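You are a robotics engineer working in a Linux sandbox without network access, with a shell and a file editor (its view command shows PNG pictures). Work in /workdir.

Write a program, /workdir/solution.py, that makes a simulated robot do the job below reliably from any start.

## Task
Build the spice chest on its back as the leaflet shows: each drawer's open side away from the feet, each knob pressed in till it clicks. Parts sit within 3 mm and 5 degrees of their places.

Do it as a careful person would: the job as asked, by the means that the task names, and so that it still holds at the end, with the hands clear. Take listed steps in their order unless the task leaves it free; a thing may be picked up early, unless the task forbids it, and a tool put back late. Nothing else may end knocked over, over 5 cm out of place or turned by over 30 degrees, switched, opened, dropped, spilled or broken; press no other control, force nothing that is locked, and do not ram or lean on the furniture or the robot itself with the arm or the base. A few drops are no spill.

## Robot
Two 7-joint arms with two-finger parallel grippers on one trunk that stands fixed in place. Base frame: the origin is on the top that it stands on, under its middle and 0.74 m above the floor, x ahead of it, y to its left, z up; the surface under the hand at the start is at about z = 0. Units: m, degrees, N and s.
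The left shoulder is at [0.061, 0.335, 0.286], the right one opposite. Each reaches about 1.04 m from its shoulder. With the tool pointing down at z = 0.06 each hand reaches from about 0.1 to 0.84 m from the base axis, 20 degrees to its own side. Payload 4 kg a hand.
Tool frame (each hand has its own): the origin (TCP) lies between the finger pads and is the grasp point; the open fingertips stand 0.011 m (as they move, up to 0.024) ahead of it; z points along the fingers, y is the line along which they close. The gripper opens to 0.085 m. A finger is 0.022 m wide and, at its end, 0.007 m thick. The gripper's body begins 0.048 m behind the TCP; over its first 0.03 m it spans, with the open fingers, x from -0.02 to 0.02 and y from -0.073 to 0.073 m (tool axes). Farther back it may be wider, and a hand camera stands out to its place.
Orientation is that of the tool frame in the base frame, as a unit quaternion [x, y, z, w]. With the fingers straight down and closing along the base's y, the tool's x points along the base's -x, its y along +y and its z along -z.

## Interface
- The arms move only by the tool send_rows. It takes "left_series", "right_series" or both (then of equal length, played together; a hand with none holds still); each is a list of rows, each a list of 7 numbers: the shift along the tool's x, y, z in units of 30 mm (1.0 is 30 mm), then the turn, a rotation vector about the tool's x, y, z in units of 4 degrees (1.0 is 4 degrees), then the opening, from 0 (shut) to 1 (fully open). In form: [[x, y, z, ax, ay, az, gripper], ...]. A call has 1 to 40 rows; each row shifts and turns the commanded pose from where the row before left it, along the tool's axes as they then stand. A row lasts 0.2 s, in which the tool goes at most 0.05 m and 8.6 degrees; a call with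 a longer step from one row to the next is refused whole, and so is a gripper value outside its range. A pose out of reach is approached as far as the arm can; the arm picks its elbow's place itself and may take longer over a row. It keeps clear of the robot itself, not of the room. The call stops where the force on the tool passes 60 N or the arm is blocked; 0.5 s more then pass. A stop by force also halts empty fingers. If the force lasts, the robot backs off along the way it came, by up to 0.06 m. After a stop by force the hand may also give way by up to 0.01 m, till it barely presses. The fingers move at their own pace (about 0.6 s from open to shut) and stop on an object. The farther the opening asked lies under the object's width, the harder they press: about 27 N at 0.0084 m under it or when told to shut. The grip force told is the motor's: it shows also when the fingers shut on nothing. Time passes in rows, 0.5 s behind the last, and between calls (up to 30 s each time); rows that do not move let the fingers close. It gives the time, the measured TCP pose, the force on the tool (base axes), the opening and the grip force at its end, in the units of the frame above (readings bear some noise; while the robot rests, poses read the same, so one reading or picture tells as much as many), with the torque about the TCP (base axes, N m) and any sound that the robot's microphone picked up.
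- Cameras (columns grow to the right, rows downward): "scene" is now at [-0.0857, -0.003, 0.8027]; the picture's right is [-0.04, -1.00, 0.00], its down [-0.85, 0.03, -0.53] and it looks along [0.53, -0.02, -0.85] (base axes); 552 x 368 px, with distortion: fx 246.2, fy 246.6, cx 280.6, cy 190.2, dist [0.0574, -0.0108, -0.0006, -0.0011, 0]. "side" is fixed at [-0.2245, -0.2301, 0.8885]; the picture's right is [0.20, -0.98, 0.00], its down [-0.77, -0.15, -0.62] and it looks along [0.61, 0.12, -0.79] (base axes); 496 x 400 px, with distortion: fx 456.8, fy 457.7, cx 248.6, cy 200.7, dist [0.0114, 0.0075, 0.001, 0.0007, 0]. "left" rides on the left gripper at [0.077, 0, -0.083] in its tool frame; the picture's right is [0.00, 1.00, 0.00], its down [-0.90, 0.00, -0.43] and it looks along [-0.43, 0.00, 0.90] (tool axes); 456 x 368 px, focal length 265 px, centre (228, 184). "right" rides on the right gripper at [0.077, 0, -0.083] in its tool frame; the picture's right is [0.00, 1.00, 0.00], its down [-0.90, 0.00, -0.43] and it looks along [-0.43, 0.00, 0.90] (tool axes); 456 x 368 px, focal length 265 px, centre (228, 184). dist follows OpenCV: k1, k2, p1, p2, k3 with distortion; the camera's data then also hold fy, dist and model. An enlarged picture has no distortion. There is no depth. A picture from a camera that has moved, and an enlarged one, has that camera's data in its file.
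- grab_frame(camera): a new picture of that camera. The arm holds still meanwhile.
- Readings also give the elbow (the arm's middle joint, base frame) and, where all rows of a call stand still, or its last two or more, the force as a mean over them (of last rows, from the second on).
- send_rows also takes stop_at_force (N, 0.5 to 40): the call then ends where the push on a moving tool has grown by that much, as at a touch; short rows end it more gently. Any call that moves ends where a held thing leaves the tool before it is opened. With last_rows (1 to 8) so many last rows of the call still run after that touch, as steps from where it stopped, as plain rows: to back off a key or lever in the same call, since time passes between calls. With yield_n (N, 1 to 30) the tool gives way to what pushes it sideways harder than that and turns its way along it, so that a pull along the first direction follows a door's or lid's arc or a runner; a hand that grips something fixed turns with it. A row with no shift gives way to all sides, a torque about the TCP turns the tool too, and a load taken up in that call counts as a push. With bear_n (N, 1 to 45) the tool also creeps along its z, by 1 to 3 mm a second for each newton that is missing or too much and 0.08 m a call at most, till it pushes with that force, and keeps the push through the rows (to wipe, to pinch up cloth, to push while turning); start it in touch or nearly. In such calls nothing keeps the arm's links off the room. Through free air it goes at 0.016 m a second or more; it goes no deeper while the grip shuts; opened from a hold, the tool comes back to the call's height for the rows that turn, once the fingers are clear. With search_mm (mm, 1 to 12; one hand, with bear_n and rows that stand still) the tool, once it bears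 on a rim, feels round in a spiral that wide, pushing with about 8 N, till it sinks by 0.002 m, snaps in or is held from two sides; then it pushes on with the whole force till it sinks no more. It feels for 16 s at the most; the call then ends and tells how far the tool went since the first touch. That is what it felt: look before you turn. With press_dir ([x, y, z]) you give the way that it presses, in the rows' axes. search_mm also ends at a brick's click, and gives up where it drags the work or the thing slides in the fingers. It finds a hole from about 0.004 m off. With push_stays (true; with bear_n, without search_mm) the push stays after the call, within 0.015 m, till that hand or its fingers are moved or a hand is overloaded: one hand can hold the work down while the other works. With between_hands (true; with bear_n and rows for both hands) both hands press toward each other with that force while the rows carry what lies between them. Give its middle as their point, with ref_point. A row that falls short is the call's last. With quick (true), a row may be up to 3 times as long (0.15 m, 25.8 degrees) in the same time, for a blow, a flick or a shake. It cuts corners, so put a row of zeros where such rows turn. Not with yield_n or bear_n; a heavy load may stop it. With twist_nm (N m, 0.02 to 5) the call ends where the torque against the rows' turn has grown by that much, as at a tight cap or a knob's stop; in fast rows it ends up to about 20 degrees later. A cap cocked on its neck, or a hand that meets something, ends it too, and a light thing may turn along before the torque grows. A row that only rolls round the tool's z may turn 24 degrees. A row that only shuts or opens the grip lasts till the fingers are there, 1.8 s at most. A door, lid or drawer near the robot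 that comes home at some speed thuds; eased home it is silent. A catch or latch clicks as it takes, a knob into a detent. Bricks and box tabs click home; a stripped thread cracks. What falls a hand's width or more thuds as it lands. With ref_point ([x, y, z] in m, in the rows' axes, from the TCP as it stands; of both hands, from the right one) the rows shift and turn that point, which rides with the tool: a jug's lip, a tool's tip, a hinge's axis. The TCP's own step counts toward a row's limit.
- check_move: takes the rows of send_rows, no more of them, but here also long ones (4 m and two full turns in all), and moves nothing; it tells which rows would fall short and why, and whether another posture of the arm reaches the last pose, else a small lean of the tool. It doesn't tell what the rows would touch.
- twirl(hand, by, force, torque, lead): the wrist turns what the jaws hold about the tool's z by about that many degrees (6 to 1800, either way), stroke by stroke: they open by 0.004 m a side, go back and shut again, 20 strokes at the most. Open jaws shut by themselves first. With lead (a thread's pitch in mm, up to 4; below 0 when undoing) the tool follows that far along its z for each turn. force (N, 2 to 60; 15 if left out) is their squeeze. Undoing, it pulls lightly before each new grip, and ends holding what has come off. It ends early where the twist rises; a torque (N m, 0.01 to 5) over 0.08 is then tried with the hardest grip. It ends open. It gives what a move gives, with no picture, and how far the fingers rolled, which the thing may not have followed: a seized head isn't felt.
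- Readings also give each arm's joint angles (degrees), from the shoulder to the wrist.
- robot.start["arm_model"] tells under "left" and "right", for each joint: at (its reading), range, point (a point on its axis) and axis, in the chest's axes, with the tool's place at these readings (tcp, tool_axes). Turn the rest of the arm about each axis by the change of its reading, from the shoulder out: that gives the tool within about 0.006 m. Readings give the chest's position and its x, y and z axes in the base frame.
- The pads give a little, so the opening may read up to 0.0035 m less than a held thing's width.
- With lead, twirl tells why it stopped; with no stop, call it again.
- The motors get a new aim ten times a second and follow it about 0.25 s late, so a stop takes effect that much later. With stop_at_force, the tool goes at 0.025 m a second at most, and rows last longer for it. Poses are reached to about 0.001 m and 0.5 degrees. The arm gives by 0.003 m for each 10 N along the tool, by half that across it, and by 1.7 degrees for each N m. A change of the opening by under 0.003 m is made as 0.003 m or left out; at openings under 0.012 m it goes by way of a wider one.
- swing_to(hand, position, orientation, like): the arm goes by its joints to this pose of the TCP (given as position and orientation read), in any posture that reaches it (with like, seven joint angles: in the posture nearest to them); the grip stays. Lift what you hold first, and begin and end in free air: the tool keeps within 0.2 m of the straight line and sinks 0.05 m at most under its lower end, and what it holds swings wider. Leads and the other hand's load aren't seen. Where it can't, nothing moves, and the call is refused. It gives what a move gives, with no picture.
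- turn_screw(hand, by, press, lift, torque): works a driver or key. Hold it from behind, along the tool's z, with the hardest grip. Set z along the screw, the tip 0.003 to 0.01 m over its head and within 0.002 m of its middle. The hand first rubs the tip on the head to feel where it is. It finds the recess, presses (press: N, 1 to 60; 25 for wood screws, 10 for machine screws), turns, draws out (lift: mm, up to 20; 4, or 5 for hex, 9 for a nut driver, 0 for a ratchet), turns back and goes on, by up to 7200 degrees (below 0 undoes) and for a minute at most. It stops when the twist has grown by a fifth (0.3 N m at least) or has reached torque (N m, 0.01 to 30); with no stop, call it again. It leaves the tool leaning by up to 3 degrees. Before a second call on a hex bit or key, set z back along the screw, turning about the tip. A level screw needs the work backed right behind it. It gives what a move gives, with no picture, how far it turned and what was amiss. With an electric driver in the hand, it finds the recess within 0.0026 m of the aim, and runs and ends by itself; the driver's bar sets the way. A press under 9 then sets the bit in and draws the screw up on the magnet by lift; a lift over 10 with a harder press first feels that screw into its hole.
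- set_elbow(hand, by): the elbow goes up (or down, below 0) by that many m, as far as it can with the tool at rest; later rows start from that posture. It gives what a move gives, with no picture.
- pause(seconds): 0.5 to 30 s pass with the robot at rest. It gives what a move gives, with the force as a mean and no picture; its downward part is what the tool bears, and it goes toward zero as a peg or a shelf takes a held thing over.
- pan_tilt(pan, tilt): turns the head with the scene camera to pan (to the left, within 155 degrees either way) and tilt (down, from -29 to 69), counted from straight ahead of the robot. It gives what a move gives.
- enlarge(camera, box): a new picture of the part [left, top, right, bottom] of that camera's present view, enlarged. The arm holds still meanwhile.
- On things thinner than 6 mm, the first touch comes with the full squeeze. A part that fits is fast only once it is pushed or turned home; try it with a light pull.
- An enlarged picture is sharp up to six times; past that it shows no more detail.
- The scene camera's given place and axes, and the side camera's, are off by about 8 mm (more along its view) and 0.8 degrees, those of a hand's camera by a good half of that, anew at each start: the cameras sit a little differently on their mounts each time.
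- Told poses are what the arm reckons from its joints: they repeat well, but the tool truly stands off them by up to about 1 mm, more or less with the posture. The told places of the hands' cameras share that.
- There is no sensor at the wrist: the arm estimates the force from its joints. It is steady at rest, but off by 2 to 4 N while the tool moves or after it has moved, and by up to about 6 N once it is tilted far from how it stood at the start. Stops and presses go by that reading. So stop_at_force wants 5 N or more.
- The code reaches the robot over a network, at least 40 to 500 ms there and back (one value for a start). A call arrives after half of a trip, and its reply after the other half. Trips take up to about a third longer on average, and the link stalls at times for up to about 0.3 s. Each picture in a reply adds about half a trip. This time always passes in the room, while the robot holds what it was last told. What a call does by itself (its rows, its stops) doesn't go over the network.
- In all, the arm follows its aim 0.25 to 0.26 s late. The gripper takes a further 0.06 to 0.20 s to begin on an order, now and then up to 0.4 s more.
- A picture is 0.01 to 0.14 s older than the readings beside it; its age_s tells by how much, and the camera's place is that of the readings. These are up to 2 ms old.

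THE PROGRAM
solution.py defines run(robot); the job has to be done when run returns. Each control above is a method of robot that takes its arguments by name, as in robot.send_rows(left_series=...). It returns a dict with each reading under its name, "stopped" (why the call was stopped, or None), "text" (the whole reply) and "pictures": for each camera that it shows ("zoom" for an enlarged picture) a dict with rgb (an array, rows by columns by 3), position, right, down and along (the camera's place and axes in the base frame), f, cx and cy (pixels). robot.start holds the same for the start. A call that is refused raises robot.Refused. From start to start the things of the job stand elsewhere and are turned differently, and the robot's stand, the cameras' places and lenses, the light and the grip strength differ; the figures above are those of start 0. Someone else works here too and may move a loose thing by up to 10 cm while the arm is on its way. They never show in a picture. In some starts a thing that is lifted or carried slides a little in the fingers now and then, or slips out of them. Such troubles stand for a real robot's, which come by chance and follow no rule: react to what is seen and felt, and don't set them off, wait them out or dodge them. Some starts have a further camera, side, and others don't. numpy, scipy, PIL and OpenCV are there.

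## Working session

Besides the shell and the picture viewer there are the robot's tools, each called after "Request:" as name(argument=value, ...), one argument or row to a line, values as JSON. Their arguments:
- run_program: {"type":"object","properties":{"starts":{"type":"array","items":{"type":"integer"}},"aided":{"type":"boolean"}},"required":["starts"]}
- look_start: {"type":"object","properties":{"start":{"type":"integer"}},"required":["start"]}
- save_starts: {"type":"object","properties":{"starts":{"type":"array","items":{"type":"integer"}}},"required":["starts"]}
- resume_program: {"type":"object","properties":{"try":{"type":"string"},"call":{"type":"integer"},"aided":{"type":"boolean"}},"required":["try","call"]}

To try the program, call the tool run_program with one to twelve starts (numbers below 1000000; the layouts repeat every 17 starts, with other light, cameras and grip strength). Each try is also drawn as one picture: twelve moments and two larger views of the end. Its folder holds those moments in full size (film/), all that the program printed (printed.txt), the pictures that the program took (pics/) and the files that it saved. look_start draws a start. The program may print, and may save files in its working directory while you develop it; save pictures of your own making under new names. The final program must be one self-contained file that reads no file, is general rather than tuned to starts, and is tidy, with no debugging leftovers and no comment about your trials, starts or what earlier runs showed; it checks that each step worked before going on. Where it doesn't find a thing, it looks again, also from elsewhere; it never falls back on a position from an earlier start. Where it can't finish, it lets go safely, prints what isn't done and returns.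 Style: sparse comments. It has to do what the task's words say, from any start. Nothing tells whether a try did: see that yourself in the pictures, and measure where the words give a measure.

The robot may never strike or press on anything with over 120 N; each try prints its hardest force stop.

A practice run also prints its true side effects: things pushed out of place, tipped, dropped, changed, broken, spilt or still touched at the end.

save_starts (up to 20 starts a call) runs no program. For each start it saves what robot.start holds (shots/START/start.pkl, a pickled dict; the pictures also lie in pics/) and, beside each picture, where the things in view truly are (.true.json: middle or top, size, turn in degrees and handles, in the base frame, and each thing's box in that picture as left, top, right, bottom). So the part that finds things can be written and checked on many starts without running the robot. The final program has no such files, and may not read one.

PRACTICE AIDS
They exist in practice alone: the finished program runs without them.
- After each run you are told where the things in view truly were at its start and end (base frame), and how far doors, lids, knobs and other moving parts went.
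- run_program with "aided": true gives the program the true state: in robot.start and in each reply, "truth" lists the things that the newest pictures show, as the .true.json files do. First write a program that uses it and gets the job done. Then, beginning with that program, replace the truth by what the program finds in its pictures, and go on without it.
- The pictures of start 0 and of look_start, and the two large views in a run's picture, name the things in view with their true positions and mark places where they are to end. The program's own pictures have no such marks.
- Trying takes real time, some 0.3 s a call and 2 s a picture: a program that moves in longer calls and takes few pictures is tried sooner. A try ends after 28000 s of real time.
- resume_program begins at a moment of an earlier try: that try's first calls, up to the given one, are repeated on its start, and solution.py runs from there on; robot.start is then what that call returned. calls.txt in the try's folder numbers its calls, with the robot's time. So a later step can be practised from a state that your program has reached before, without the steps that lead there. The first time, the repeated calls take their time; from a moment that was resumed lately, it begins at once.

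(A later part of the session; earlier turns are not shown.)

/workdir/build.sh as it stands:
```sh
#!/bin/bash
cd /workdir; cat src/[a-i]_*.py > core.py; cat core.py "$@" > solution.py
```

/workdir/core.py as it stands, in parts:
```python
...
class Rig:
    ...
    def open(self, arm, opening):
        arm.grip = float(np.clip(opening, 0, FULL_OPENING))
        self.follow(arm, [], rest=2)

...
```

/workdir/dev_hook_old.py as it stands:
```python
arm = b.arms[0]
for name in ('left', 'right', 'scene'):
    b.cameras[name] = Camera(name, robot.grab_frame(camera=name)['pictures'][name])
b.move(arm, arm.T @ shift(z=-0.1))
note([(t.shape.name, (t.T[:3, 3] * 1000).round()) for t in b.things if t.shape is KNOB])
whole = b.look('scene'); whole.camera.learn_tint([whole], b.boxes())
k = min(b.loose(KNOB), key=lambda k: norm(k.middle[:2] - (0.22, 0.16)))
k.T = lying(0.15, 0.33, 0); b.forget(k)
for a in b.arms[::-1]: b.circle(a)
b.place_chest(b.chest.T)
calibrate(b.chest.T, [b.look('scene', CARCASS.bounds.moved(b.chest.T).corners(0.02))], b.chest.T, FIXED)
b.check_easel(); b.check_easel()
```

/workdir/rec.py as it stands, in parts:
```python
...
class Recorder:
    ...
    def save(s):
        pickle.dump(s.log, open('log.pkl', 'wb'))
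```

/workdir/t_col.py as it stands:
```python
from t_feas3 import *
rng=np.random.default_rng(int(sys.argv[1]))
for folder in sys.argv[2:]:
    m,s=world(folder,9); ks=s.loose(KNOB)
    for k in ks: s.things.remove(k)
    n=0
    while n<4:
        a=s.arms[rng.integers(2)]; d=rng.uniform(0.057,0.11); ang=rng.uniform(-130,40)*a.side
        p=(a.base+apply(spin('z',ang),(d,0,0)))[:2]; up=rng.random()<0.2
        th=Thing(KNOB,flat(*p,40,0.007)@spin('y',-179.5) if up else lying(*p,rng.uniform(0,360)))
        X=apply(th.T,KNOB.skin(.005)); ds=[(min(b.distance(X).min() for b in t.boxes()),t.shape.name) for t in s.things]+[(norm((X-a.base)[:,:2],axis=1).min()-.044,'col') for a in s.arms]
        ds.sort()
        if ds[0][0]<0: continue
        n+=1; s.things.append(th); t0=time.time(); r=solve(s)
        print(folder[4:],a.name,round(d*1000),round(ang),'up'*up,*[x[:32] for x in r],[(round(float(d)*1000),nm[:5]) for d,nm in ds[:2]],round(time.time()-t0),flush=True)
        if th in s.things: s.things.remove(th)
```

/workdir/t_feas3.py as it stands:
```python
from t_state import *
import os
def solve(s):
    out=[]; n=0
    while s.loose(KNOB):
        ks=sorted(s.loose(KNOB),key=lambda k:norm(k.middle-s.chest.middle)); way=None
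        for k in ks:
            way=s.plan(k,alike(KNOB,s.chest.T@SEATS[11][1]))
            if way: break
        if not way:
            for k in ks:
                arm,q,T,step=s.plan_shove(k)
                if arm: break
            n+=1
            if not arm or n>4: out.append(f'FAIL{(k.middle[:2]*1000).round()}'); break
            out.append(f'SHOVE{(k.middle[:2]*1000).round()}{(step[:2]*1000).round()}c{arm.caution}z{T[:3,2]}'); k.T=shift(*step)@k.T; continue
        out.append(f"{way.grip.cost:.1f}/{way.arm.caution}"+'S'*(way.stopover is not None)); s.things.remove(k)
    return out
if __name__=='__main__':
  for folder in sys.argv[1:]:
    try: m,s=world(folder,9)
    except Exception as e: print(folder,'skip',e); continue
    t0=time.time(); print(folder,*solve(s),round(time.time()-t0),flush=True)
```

```bash
cd /workdir; grep -n -A14 "^\[556 " runs/052_start500044/log.txt | cut -c1-330; sed -n '556,563p' runs/052_start500044/calls.txt | cut -c1-220
```

```text
265:[556 1189s] route left NONE [ 49.  58.  -1.  50.   2. 112.   1.] [157.  46.  35. 131.  -2.  49.  35.] [ 0.37 -0.01  0.17] [0.04]
266-[562 1198s] TROUBLE the left arm fell short
267-[563 1199s] plan knob left 6.5261 1.0 stopover 
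268-[563 1199s] route left NONE [ 50.  54.   3.  46.   0. 118.   3.] [ 157.   46.   35.  131.   -2.   49. -145.] [ 0.37 -0.01  0.23] [0.1]
269-[564 1208s] route left NONE [ 50.  58.   3.  50.   0. 111.   3.] [ 157.   46.   35.  131.   -2.   49. -145.] [ 0.37 -0.01  0.17] [0.04]
270-[570 1218s] TROUBLE the left arm fell short
271-[571 1219s] plan knob left 8.3284 1.0 stopover 
272-[576 1232s] sight 0.981 0.0 [-0.33  0.03  0.48  0.12 -1.22  0.  ]
273-[577 1234s] near 0 [-0.13 -0.03  0.55] [-0.04  0.05  0.33]
274-[579 1238s] grip 0.0208 0.0277 [-0.32  0.21  0.26 -0.04  0.05  0.33]
275-[587 1257s] set down [ 0.44 -0.37  0.07] [ 0.3 -3.8  2. ]
276-[589 1260s] plan knob right 0.0 1.0  
277-[602 1298s] sight 1.0 0.0 [  1.02   0.03  -3.32 -10.72   0.67  -2.28]
278-[602 1298s] plan knob right 0.4 1.0  
279-[606 1305s] sight 1.0 0.0 [-0.69  0.1  -0.57 -0.19 -0.35 -0.06]
556 1189.0 s send_rows
557 1194.0 s send_rows
558 1194.8 s send_rows
559 1195.6 s send_rows
560 1196.4 s send_rows
561 1197.2 s send_rows
562 1198.0 s send_rows
563 1199.2 s send_rows
```

```bash
cd /workdir; export OPENBLAS_NUM_THREADS=1; cp dev_hook_old.py dev_hook.py; echo "041_start68 12" > dev_resume; ./build.sh tail_dev.py; (timeout 560 python3 t_col.py 1 $(head -5 /tmp/lay.txt) > /tmp/a.txt 2>&1 &); timeout 560 python3 t_col.py 2 $(tail -5 /tmp/lay.txt) > /tmp/b.txt 2>&1; sleep 5; cat /tmp/a.txt /tmp/b.txt | wc -l; grep -c SHOVE /tmp/a.txt /tmp/b.txt; grep -h "FAIL\|Error" /tmp/a.txt /tmp/b.txt | cut -c1-200
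```

```text
40
/tmp/a.txt:4
/tmp/b.txt:5
start500023 left 84 -43  SHOVE[126. 279.][-1. -5.]c1.0z[- SHOVE[125. 275.][-1. -5.]c1.0z[- SHOVE[124. 270.][5. 0.]c0.4z[ 0. FAIL[129. 270.] [(8, 'carca'), (29, 'col')] 67
```

Request:
resume_program(
  try="043_start500004",
  call=783,
)

```text
start 500004: the program ran to its end; ended at 3366 s after 544 calls; force stops 1, the hardest at 88 N; side effects: none; picture: runs/053_start500004/film.png
truly, at the start (base frame, m): spice chest carcass middle [0.444, 0.035, 0.047], turned 84.0 degrees; single groove shelf middle [0.176, 0.049, 0.046], turned 5.0 degrees; double groove shelf middle [0.172, 0.091, 0.046], turned 5.0 degrees; wide divider middle [0.135, 0.003, 0.046], turned 5.0 degrees; narrow divider middle [0.225, 0.012, 0.046], turned 5.0 degrees; long drawer box middle [0.807, 0.195, 0.04], turned -110.0 degrees; deep drawer box middle [0.681, -0.026, 0.04], turned 61.0 degrees; deep drawer box middle [0.819, -0.051, 0.04], turned 167.0 degrees; shallow drawer box middle [0.641, 0.07, 0.04], turned -178.0 degrees; shallow drawer box middle [0.655, -0.161, 0.04], turned -10.0 degrees; turned walnut knob middle [0.327, -0.124, 0.008], turned -148.0 degrees; turned walnut knob middle [0.136, -0.179, 0.008], turned -98.0 degrees; turned walnut knob middle [0.404, -0.197, 0.008], turned -27.0 degrees; turned walnut knob middle [0.286, -0.066, 0.008], turned -134.0 degrees; turned walnut knob middle [0.222, 0.157, 0.008], turned -122.0 degrees; turned walnut knob middle [0.096, -0.159, 0.008], turned -6.0 degrees
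truly, at the end (base frame, m): spice chest carcass middle [0.45, 0.014, 0.047], turned 89.0 degrees; single groove shelf middle [0.463, 0.014, 0.046], turned 89.0 degrees; double groove shelf middle [0.411, 0.015, 0.046], turned 89.0 degrees; wide divider middle [0.437, 0.014, 0.046], turned -1.0 degrees; narrow divider middle [0.389, 0.015, 0.046], turned -1.0 degrees; long drawer box middle [0.492, 0.014, 0.046], turned 90.0 degrees; deep drawer box middle [0.436, -0.029, 0.046], turned 89.0 degrees; deep drawer box middle [0.437, 0.058, 0.046], turned 89.0 degrees; shallow drawer box middle [0.389, -0.028, 0.046], turned 89.0 degrees; shallow drawer box middle [0.39, 0.058, 0.046], turned 89.0 degrees; turned walnut knob middle [0.492, -0.029, 0.093], turned -91.0 degrees; turned walnut knob middle [0.437, 0.058, 0.093], turned 104.0 degrees; turned walnut knob middle [0.436, -0.029, 0.093], turned 0.0 degrees; turned walnut knob middle [0.493, 0.058, 0.093], turned 0.0 degrees; turned walnut knob middle [0.653, 0.106, 0.008], turned 112.0 degrees; turned walnut knob middle [0.389, -0.028, 0.093], turned -76.0 degrees
Setback: the left hand did not get hold of a knob
Setback: the left hand did not get hold of a knob
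Setback: the left hand did not get hold of a knob
Setback: the left arm was stopped: stopped in row 8 (left hand): the force on the tool passed its limit at 88 N (the readings are from after the stop); the commanded pose is now the measured one
Setback: the left arm was stopped: stopped in row 3 (left hand): the force on the tool changed by as much as was asked; the commanded pose now lies on the row's line, as far along as the tool got
Setback: the left arm was stopped: stopped in row 2 (left hand): the force on the tool changed by as much as was asked; the commanded pose now lies on the row's line, as far along as the tool got
Setback: the left arm was stopped: stopped in row 2 (left hand): the force on the tool changed by as much as was asked; the commanded pose now lies on the row's line, as far along as the tool got
Setback: a knob is not where it was
Setback: a hole is not where it should be
Setback: a hole is not where it should be
Setback: a hole is not where it should be
, in install
    raise Trouble(f'a {shape.name} is not in its place' + ''.join(f': {last}' for last in troubles[-1:]))
<run_path>.Trouble: a knob is not in its place: a hole is not where it should be

clock 3365.8 calls 1083 pictures 113 MB 220
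```

```bash
cd /workdir; grep -v "near \|block\|hole \|mouth\|^  File\|^    \|set down\|down \[" runs/053_start500004/log.txt | sed -n '1,200p' | cut -c1-190 | awk 'NR>=22' | head -120
```

```text
[703 2094s] seek knob ([143.0, 335.0, 17.0], -111, 148) 0.9448
[703 2094s] plan knob left 13.9284 0.5 stopover 
[710 2126s] sight 1.0 0.0 [0.33 0.63 0.8  1.04 0.75 0.  ]
[712 2130s] grip 0.0389 0.0277 [-0.18 -0.42 -8.47  0.23  0.15 -0.11]
[714 2132s] TROUBLE the left hand did not get hold of a knob
[735 2174s] review [0.14 0.33 0.02] knob
[737 2174s] easel 0.5455 [427.55 238.11] 90.6537 [-7.45 -0.08]
[737 2174s] seek knob ([143.0, 335.0, 16.0], 30, 146) 0.9451
[737 2174s] plan knob left 4.0 1.0 stopover 
[743 2202s] sight 0.9892 0.0 [-0.88 -1.51 -0.    0.11 -0.53  0.06]
[746 2207s] grip 0.0192 0.02 [-0.19  0.14  0.81  0.03 -0.1   0.04]
[755 2228s] plan knob right 0.4 1.0  
[768 2265s] sight 0.9954 0.0 [-0.15 -0.33 -0.5  -0.63  0.47  0.  ]
[771 2270s] grip 0.0192 0.02 [ 0.27  0.63  0.18 -0.03 -0.18  0.01]
[777 2280s] hold 1 1.0 [-0.23  0.43  2.05  0.33 -0.63  0.  ] 1.0
[781 2283s] hold 1 1.0 [-0.02 -0.01 -0.15  0.12 -0.15  0.  ] 1.0
[783 2287s] down -7.1911 [ 0.4  3.1 -1.3]
  call 789 send_rows heard: snap
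[789 2299s] thumb [ 0.52  0.92 -0.17] [-2.1  0.1 14.4] snap
[791 2301s] step 13
[791 2301s] plan knob right 4.6667 1.0 stopover 
[796 2311s] sight 1.0 0.0 [-0.86 -0.3   1.76 -0.27 -0.37  0.12]
[799 2317s] grip 0.0192 0.02 [-0.04 -0.19 -0.06  0.06  0.05 -0.07]
[807 2333s] plan knob left 0.4 1.0  
[819 2366s] sight 1.0 0.0 [ 0.13  0.32 -2.43 -1.98  0.79 -0.31]
[823 2373s] grip 0.0192 0.02 [-0.2  -0.37 -0.06  0.07 -0.05  0.13]
[829 2383s] hold 1 1.0 [ 0.9  -0.25 -0.73 -0.75 -2.19 -0.  ] 1.0
[833 2386s] hold 1 0.9941 [-0.41 -0.04 -0.16  0.02 -0.06  0.  ] 0.9941
[835 2390s] down -6.5424 [-0.4  0.6 -2.4]
  call 841 send_rows heard: snap stopped in row 20 (left hand): the force on the tool changed by as much as was asked; the commanded pose now lies on the row's line, as far along as the tool
[841 2402s] thumb [ 0.3  -0.01  1.  ] [ 0.4 -1.3 -0.8] snap
[842 2403s] step 14
[842 2403s] shove left 1.0 [143.4  334.67  16.49] [ 16.82 -62.79   0.  ]
[848 2442s] beside [0.26 0.56 0.81]
[860 2470s] swept left [0.01 2.03] [ 24.   5. -20. 118.   4.  78.   2.] [ 69.   4.   0. 120.   8.  76.  17.] 
[862 2474s] swept left [0.01 5.38] [ 38.   1. -34. 120.  10.  78.  11.] [ 69.   4.   0. 120.   8.  76.  17.] 
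[864 2476s] swept left [0.01 5.11] [ 39.   2. -34. 120.  11.  78.  10.] [ 69.   4.   0. 120.   8.  76.  17.] 
[870 2485s] review [0.16 0.27 0.02] knob
[872 2485s] easel 0.3011 [438.48 262.58] 92.028 [ 3.48 24.39]
[872 2485s] seek knob ([336.0, 241.0, 106.0], 161, 166) 0.3407
[872 2485s] seek knob ([157.0, 285.0, 18.0], 36, 167) 0.6165
[872 2485s] seek knob ([326.0, 234.0, 106.0], -103, 96) 0.4563
[872 2485s] seek knob ([83.0, 296.0, 12.0], 51, 18) 0.4278
[872 2485s] seek knob ([84.0, 293.0, 42.0], 170, 17) 0.3246
[872 2485s] seek knob ([72.0, 281.0, 29.0], -60, 117) 0.3368
[872 2485s] seek knob ([337.0, 233.0, 81.0], -73, 124) 0.294
[872 2485s] seek knob ([328.0, 223.0, 65.0], 179, 132) 0.2587
[872 2485s] plan knob left 5.3333 1.0 stopover 
  call 874 send_rows stops so far: 1, the hardest at 88 N stopped in row 8 (left hand): the force on the tool passed its limit at 88 N (the readings are from after the stop)
[874 2513s] TROUBLE the left arm was stopped: stopped in row 8 (left hand): the force on the tool passed its limit at 88 N (the readings are from after the stop); the commanded pose is now t
[875 2516s] swept left [0.01 2.89] [ 22.   0. -33. 123.   8.  81.   5.] [ 20.   0. -35. 124.   7.  79.   8.] stops so far: 1, the hardest at 88 N
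[877 2516s] easel 0.5 [456.56 248.64] 90.5152 [21.56 10.45]
  call 878 send_rows stops so far: 1, the hardest at 88 N stopped in row 3 (left hand): the force on the tool changed by as much as was asked; the commanded pose now lies on the row's line, 
[878 2523s] TROUBLE the left arm was stopped: stopped in row 3 (left hand): the force on the tool changed by as much as was asked; the commanded pose now lies on the row's line, as far along
[880 2523s] easel 0.3194 [448.   213.43] 91.1851 [ 12.99 -24.76]
  call 881 send_rows stops so far: 1, the hardest at 88 N stopped in row 2 (left hand): the force on the tool changed by as much as was asked; the commanded pose now lies on the row's line, 
[881 2528s] TROUBLE the left arm was stopped: stopped in row 2 (left hand): the force on the tool changed by as much as was asked; the commanded pose now lies on the row's line, as far along
[883 2528s] easel 0.3113 [434.92 236.58] 90.1249 [-0.09 -1.61]
  call 884 send_rows stops so far: 1, the hardest at 88 N stopped in row 2 (left hand): the force on the tool changed by as much as was asked; the commanded pose now lies on the row's line, 
[884 2532s] TROUBLE the left arm was stopped: stopped in row 2 (left hand): the force on the tool changed by as much as was asked; the commanded pose now lies on the row's line, as far along
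[886 2532s] easel 0.3209 [463.6  268.82] 91.5487 [28.6  30.64]
[902 2577s] review [0.44 0.04 0.05] knob
[902 2577s] retrace carcass 0.4162 True
[902 2577s] plan knob left 5.3333 1.0 stopover 
[907 2610s] sight 0.1655 0.5379 [-0.95  4.12  3.85 -1.16  0.1   0.  ]
[907 2610s] TROUBLE a knob is not where it was
[926 2663s] review [0.15 0.28 0.01] knob
[928 2663s] easel 0.2975 [409.43 237.67] 90.6896 [-25.58  -0.52]
REFUSED swing_to it found no way there; nothing moved
[940 2724s] plan knob left 7.4284 0.15 stopover 
[944 2745s] sight 0.9535 0.0 [-0.39 -1.03  1.32 -1.2  -4.51  0.53]
[947 2751s] grip 0.0204 0.0277 [-0.23 -0.08  0.13 -0.01 -0.08  0.18]
  call 958 send_rows stops so far: 1, the hardest at 88 N stopped in row 14 (left hand): the force on the tool changed by as much as was asked; the commanded pose now lies on the row's line,
[960 2830s] plan knob right 0.4 1.0  
[972 2937s] sight 1.0 0.0 [-0.19 -3.27 -0.75 -2.52  0.68 -0.5 ]
[975 2942s] grip 0.0192 0.02 [-0.58  0.21  0.3   0.24 -0.06  0.07]
[982 2970s] hold 1 0.9879 [ 0.45  0.07 -0.26  0.49 -2.37 -0.  ] 0.9879
[1016 3126s] review [0.44 0.04 0.05] knob
[1016 3126s] retrace carcass 0.4769 True
[1016 3126s] plan knob left 0.0 1.0  
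[1021 3154s] sight 0.9898 0.0 [-0.14 -1.08 -0.64  0.24  0.78  0.08]
[1024 3160s] grip 0.0192 0.02 [ 0.   -0.03  0.42 -0.2  -0.07 -0.06]
[1030 3183s] hold 1 1.0 [ 0.79 -0.34 -0.14  0.26 -1.32  0.  ] 1.0
[1056 3263s] review [0.44 0.04 0.05] knob
[1056 3263s] retrace carcass 0.4979 True
[1056 3263s] plan knob left 0.0 1.0  
[1063 3298s] sight 0.9847 0.0 [-0.04 -0.11  0.01 -0.38  0.72 -0.08]
[1066 3304s] grip 0.0192 0.02 [ 0.02  0.07  0.03 -0.16 -0.26 -0.07]
[1072 3328s] hold 1 1.0 [ 0.19 -0.34  0.01 -0.54 -1.12 -0.  ] 1.0
Traceback (most recent call last):
calibration [array([-0.96,  2.13,  1.2 , -0.21,  0.09, -0.13]), array([-0.91,  0.3 ,  6.71, -0.21, -0.11,  0.09]), array([0., 0., 0., 0., 0., 0.])]
```

View /workdir/runs/053_start500004/film.png

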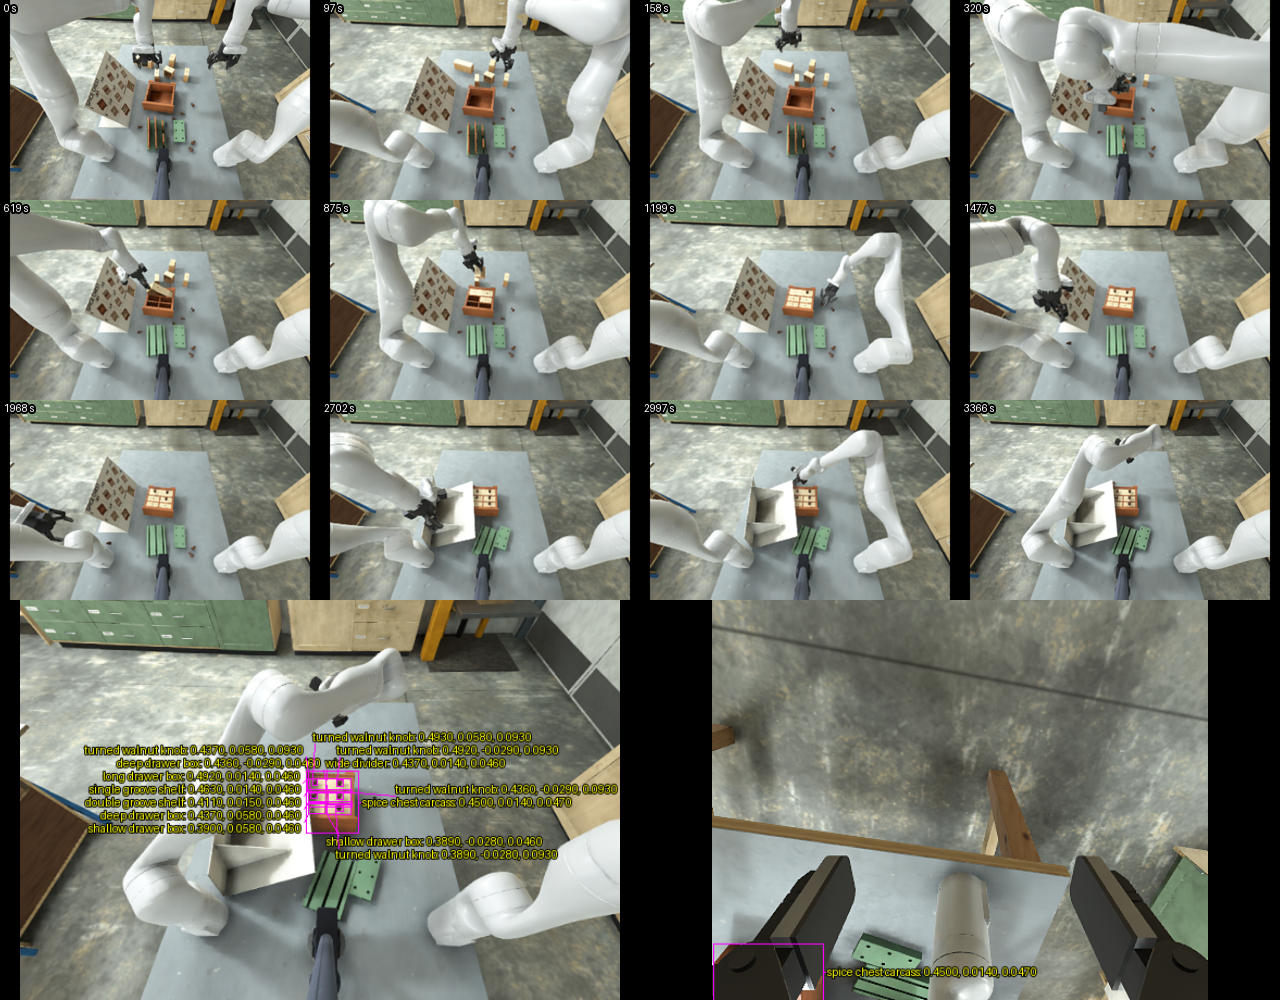

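```bash
cd /workdir; export OPENBLAS_NUM_THREADS=1; grep -n "EASEL_BERTH\|^LEAN" src/*.py | cut -c1-220; cat t_dr.py | head -20; ls runs/053_start500004/pics | tail -60 | tr '\n' ' '; sed -n '/^\[842/,/^\[870/p' runs/053_start500004/log.txt | cut -c1-250; wc -l runs/053_start500004/calls.txt; grep -n " 24[0-9][0-9]\.[0-9] s" runs/053_start500004/calls.txt | cut -d: -f2 | awk '{printf "%s:%s:%s ", $1,$2,substr($4,1,5)}'
```

```text
src/b_shapes.py:11:LEAN = spin('y', -60)
src/b_shapes.py:173:EASEL_BERTH = Box.between((0.1, -0.232, -0.03), (0.322, 0.232, 0.014)).moved(LEAN)
src/e_rig.py:138:        boxes += [EASEL_BERTH.moved(thing.T) for thing in self.things if thing.shape is EASEL]
from vv import *
import re,core
def loadsome(path,keep):
    d=pickle.load(open(path+'/views.pkl','rb')); d['views']=[v for v in d['views'] if keep(v[0])]
    pickle.dump(d,open(f'/tmp/views{os.getpid()}.pkl','wb')); os.makedirs(f'/tmp/v{os.getpid()}',exist_ok=True); os.replace(f'/tmp/views{os.getpid()}.pkl',f'/tmp/v{os.getpid()}/views.pkl')
    return loadv(f'/tmp/v{os.getpid()}')
if __name__=='__main__':
  for f in sys.argv[1:]:
    if not os.path.exists(f+'/states.pkl') or not os.path.exists(f+'/views.pkl'): continue
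    S={k:pickle.loads(v) for k,v in pickle.load(open(f+'/states.pkl','rb')).items()}
    if 0 not in S: continue
    L=open(f+'/log.txt').read()
    homes=[int(m) for m in re.findall(r'\[(\d+) \d+s\] home',L)]
    d,cams,V=loadsome(f,lambda n:n<80 or n in homes)
    truth=[t for t in truth_of(int(f.split('start')[1])) if 'drawer' in t['name']]
    things=[Thing(SH[n],t['T']) for n,t in S[0]['things'][:2]]; B=[b for t in things for b in t.boxes()]
    D=find_drawers(V[2:19],B,Plan(cell=.002)); out=[]
    for th in D:
        t=min(truth,key=lambda t:norm(th.middle[:2]-t['centre'][:2])); e=norm(th.middle[:2]-t['centre'][:2])*1000
        out.append(f"{e:.0f}"+('' if t['name'][:4]==th.shape.name[:4] else 'KIND'))
893_zoom.json 893_zoom.png 895_zoom.json 895_zoom.png 899_zoom.json 899_zoom.png 902_zoom.json 902_zoom.png 905_zoom.json 905_zoom.png 907_zoom.json 907_zoom.png 910_zoom.json 910_zoom.png 911_zoom.json 911_zoom.png 913_zoom.json 913_zoom.png 914_zoom.json 914_zoom.png 915_zoom.json 915_zoom.png 916_zoom.json 916_zoom.png 922_left.json 922_left.png 927_left.json 927_left.png 931_left.json 931_left.png 933_left.json 933_left.png 938_left.json 938_left.png 939_zoom.json 939_zoom.png 940_zoom.json 940_zoom.png 946_zoom.json 946_zoom.png 957_left.json 957_left.png 962_left.json 962_left.png 966_left.json 966_left.png 970_left.json 970_left.png 973_left.json 973_left.png 974_zoom.json 974_zoom.png 975_zoom.json 975_zoom.png 981_zoom.json 981_zoom.png 993_left.json 993_left.png 997_left.json 997_left.png [842 2403s] step 14
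[842 2403s] shove left 1.0 [143.4  334.67  16.49] [ 16.82 -62.79   0.  ]
[847 2440s] near 0 [-0.2  -0.24 -1.11] [ 0.19 -0.16 -0.07]
[848 2442s] beside [0.26 0.56 0.81]
[860 2470s] swept left [0.01 2.03] [ 24.   5. -20. 118.   4.  78.   2.] [ 69.   4.   0. 120.   8.  76.  17.] 
[862 2474s] swept left [0.01 5.38] [ 38.   1. -34. 120.  10.  78.  11.] [ 69.   4.   0. 120.   8.  76.  17.] 
[864 2476s] swept left [0.01 5.11] [ 39.   2. -34. 120.  11.  78.  10.] [ 69.   4.   0. 120.   8.  76.  17.] 
[870 2485s] review [0.16 0.27 0.02] knob
1326 runs/053_start500004/calls.txt
1084:2401.8:send_ 1085:2402.9:send_ 1086:2426.8:send_ 1087:2430.5:send_ 1088:2435.3:send_ 1089:2438.7:send_ 1090:2439.8:send_ 1091:2442.2:send_ 1092:2446.2:send_ 1093:2447.7:send_ 1094:2451.6:send_ 1095:2455.2:send_ 1096:2457.8:swing 1097:2457.9:grab_ 1098:2461.0:send_ 1099:2463.5:send_ 1100:2465.4:swing 1101:2466.6:send_ 1102:2466.6:grab_ 1103:2469.7:send_ 1104:2471.1:send_ 1105:2473.6:send_ 1106:2475.0:send_ 1107:2476.4:send_ 1108:2477.7:send_ 1109:2479.8:send_ 1110:2479.9:grab_ 1111:2482.8:send_ 1112:2485.4:send_ 1113:2485.5:grab_ 1114:2485.6:enlar 1115:2485.8:enlar 
```

```bash
cd /workdir; export OPENBLAS_NUM_THREADS=1; cd runs/053_start500004/pics; ls *.png | sort -n | tail -75 | head -42 | tr '\n' ' '; python3 - <<'P'
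from PIL import Image, ImageDraw
import glob
fs=sorted(glob.glob('*.png'),key=lambda f:int(f.split('_')[0]))
sel=[f for f in fs if 974<=int(f.split('_')[0])<=975]+[f for f in fs if 1090<=int(f.split('_')[0])<=1116]
print(sel)
W=Image.new('RGB',(400*4,300*2))
for i,f in enumerate(sel[:8]):
    im=Image.open(f).convert('RGB').resize((400,300)); ImageDraw.Draw(im).text((4,4),f,fill=(255,255,0)); W.paste(im,(i%4*400,i//4*300))
W.save('/tmp/m.png')
P
```

```text
993_left.png 997_left.png 1000_left.png 1007_left.png 1011_left.png 1012_zoom.png 1013_zoom.png 1020_zoom.png 1029_left.png 1034_left.png 1039_left.png 1043_left.png 1045_left.png 1046_zoom.png 1047_zoom.png 1054_zoom.png 1079_zoom.png 1088_zoom.png 1089_zoom.png 1092_zoom.png 1108_zoom.png 1131_zoom.png 1141_zoom.png 1142_zoom.png 1145_zoom.png 1167_left.png 1172_left.png 1180_left.png 1183_left.png 1184_zoom.png 1185_zoom.png 1189_zoom.png 1190_zoom.png 1192_zoom.png 1193_zoom.png 1195_zoom.png 1196_zoom.png 1198_zoom.png 1199_zoom.png 1202_left.png 1207_left.png 1209_left.png ['974_zoom.png', '975_zoom.png', '1092_zoom.png', '1108_zoom.png']
```

View /tmp/m.png

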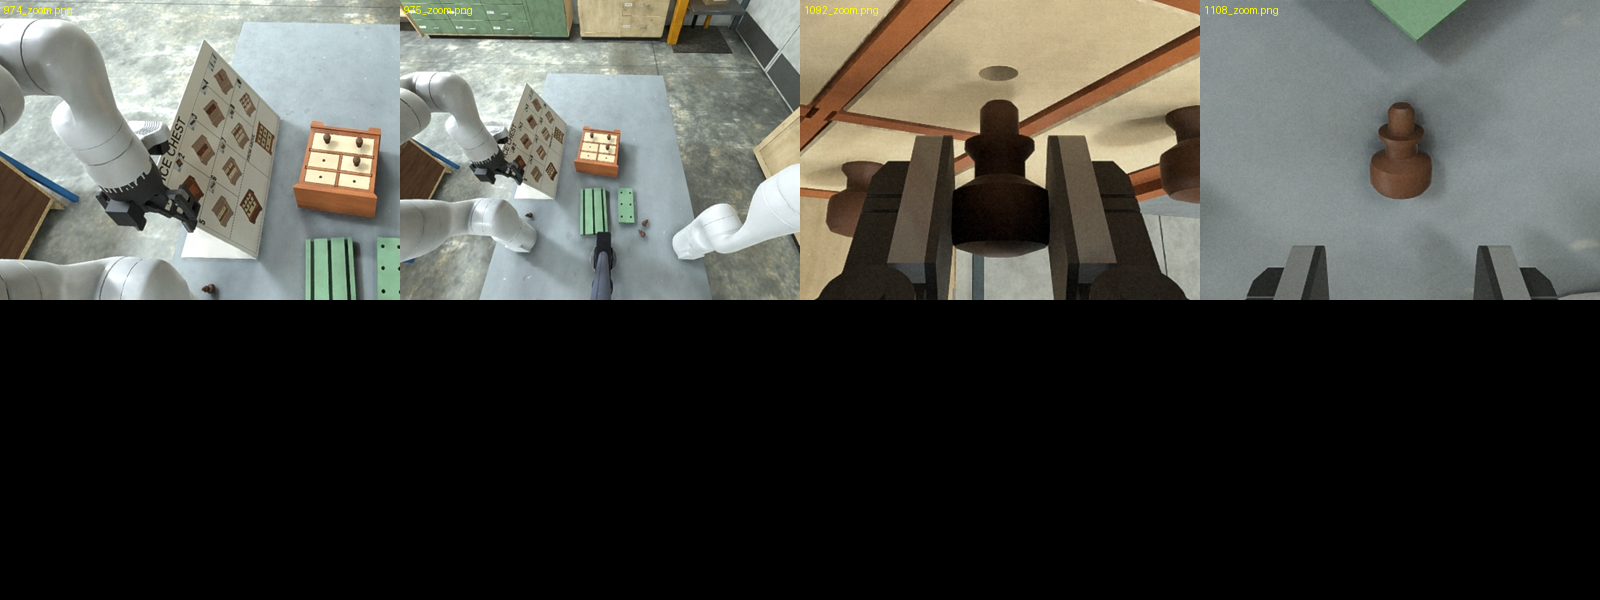

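```bash
cd /workdir/runs/053_start500004/pics; python3 - <<'P'
from PIL import Image, ImageDraw
sel='1167_left.png 1172_left.png 1180_left.png 1183_left.png 1184_zoom.png 1185_zoom.png'.split()
W=Image.new('RGB',(456*3,340*2))
for i,f in enumerate(sel):
    im=Image.open(f).convert('RGB').resize((456,340)); ImageDraw.Draw(im).text((4,4),f,fill=(255,255,0)); W.paste(im,(i%3*456,i//3*340))
W.save('/tmp/m.png')
P
```

```text
(no output)
```

View /tmp/m.png

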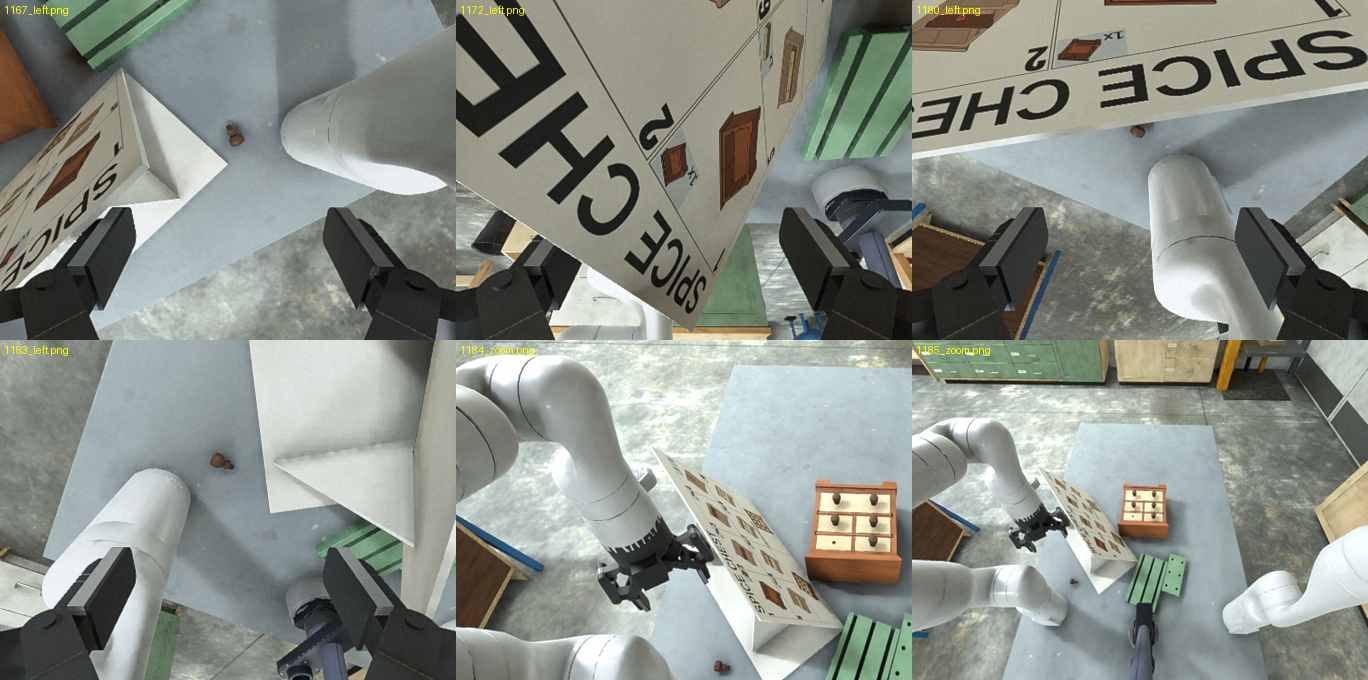

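```bash
cd /workdir && ls && wc -l src/*.py && grep -n "EASEL\|easel" src/*.py
```

```text
br.sh
build.sh
core.py
dev.py
dev_hook.py
dev_hook_old.py
dev_resume
dev_truth
ed.py
ef.py
final.py
final_042.py
final_043.py
final_050.py
hook_trials.py
kin.py
lg.sh
log.txt
m2.py
m3.py
m4.py
m5.py
m6.py
m_carc.py
mock.py
mont.py
pics
probe_lib.py
rec.py
runs
shots
solution.py
src
src_018
src_040pre
src_043
src_050
start0
summ.py
t_a.py
t_b.py
t_block.py
t_cal.py
t_carc.py
t_col.py
t_det.py
t_div.py
t_down.py
t_dr.py
t_dr2.py
t_easel.py
t_escape.py
t_fall.py
t_feas.py
t_feas2.py
t_feas3.py
t_guard.py
t_k.py
t_kg.py
t_kn.py
t_knobs.py
t_l6.py
t_mock.py
t_noise.py
t_noise2.py
t_plan.py
t_plan2.py
t_prep.py
t_route.py
t_scene.py
t_seek.py
t_sh.py
t_sh2.py
t_sight.py
t_state.py
t_tmp.py
t_tmp2.py
tail_collect.py
tail_dev.py
tail_final.py
tail_probe.py
vv.py
   139 src/a_geom.py
   227 src/b_shapes.py
   165 src/c_arm.py
   270 src/d_vision.py
   301 src/e_rig.py
   197 src/f_find.py
   213 src/f_search.py
   329 src/g_survey.py
   328 src/h_grip.py
   447 src/i_build.py
  2616 total
src/b_shapes.py:162:def easel():
src/b_shapes.py:172:CARCASS, EASEL, KNOB, PINCHED_KNOB = carcass(), easel(), Turned(), Turned(widest=0.009)
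src/b_shapes.py:173:EASEL_BERTH = Box.between((0.1, -0.232, -0.03), (0.322, 0.232, 0.014)).moved(LEAN)
src/e_rig.py:138:        boxes += [EASEL_BERTH.moved(thing.T) for thing in self.things if thing.shape is EASEL]
src/f_find.py:40:def find_easel(view):
src/f_find.py:55:        return trace_easel(best[1], [view])[0]
src/f_find.py:58:def trace_easel(T, views, boxes=()):
src/f_find.py:62:    return max((fit(EASEL, start, views, boxes, 0.007, doubt, 0.002) for start in starts), key=lambda each: each[1])
src/g_survey.py:22:            easel = find_easel(whole)
src/g_survey.py:24:            if easel is not None and share > 0.6:
src/g_survey.py:30:        self.easel, self.chest = Thing(EASEL, easel), Thing(CARCASS, levelled(chest))
src/g_survey.py:31:        self.things, self.lost, self.unknown = [self.easel, self.chest], [], [ANYTHING]
src/g_survey.py:39:        self.gauge_easel(views, whole)
src/g_survey.py:42:    def gauge_easel(self, views, whole):
src/g_survey.py:44:        starts = [T for T in (self.easel.T, find_easel(whole)) if T is not None]
src/g_survey.py:45:        T, share = max((trace_easel(T, views, self.boxes(self.easel)) for T in starts), key=lambda each: each[1])
src/g_survey.py:46:        self.log('easel', share, T[:2, 3] * 1000, heading(T[:3, 0]), (T - self.easel.T)[:2, 3] * 1000)
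src/g_survey.py:48:            self.easel.T = T
src/g_survey.py:50:    def check_easel(self, views=()):
src/g_survey.py:51:        close = self.look('scene', EASEL.bounds.moved(self.easel.T).corners(0.05))
src/g_survey.py:52:        self.gauge_easel([close, *views], self.look('scene'))
src/g_survey.py:131:        poses = [T for T in poses if not any(box.hides(apply(T, CAMERA[:3, 3]), target) for box in self.easel.boxes())]
src/g_survey.py:213:            elif thing.shape is EASEL:
src/g_survey.py:214:                self.check_easel(views)
src/i_build.py:429:                    self.check_easel()
```

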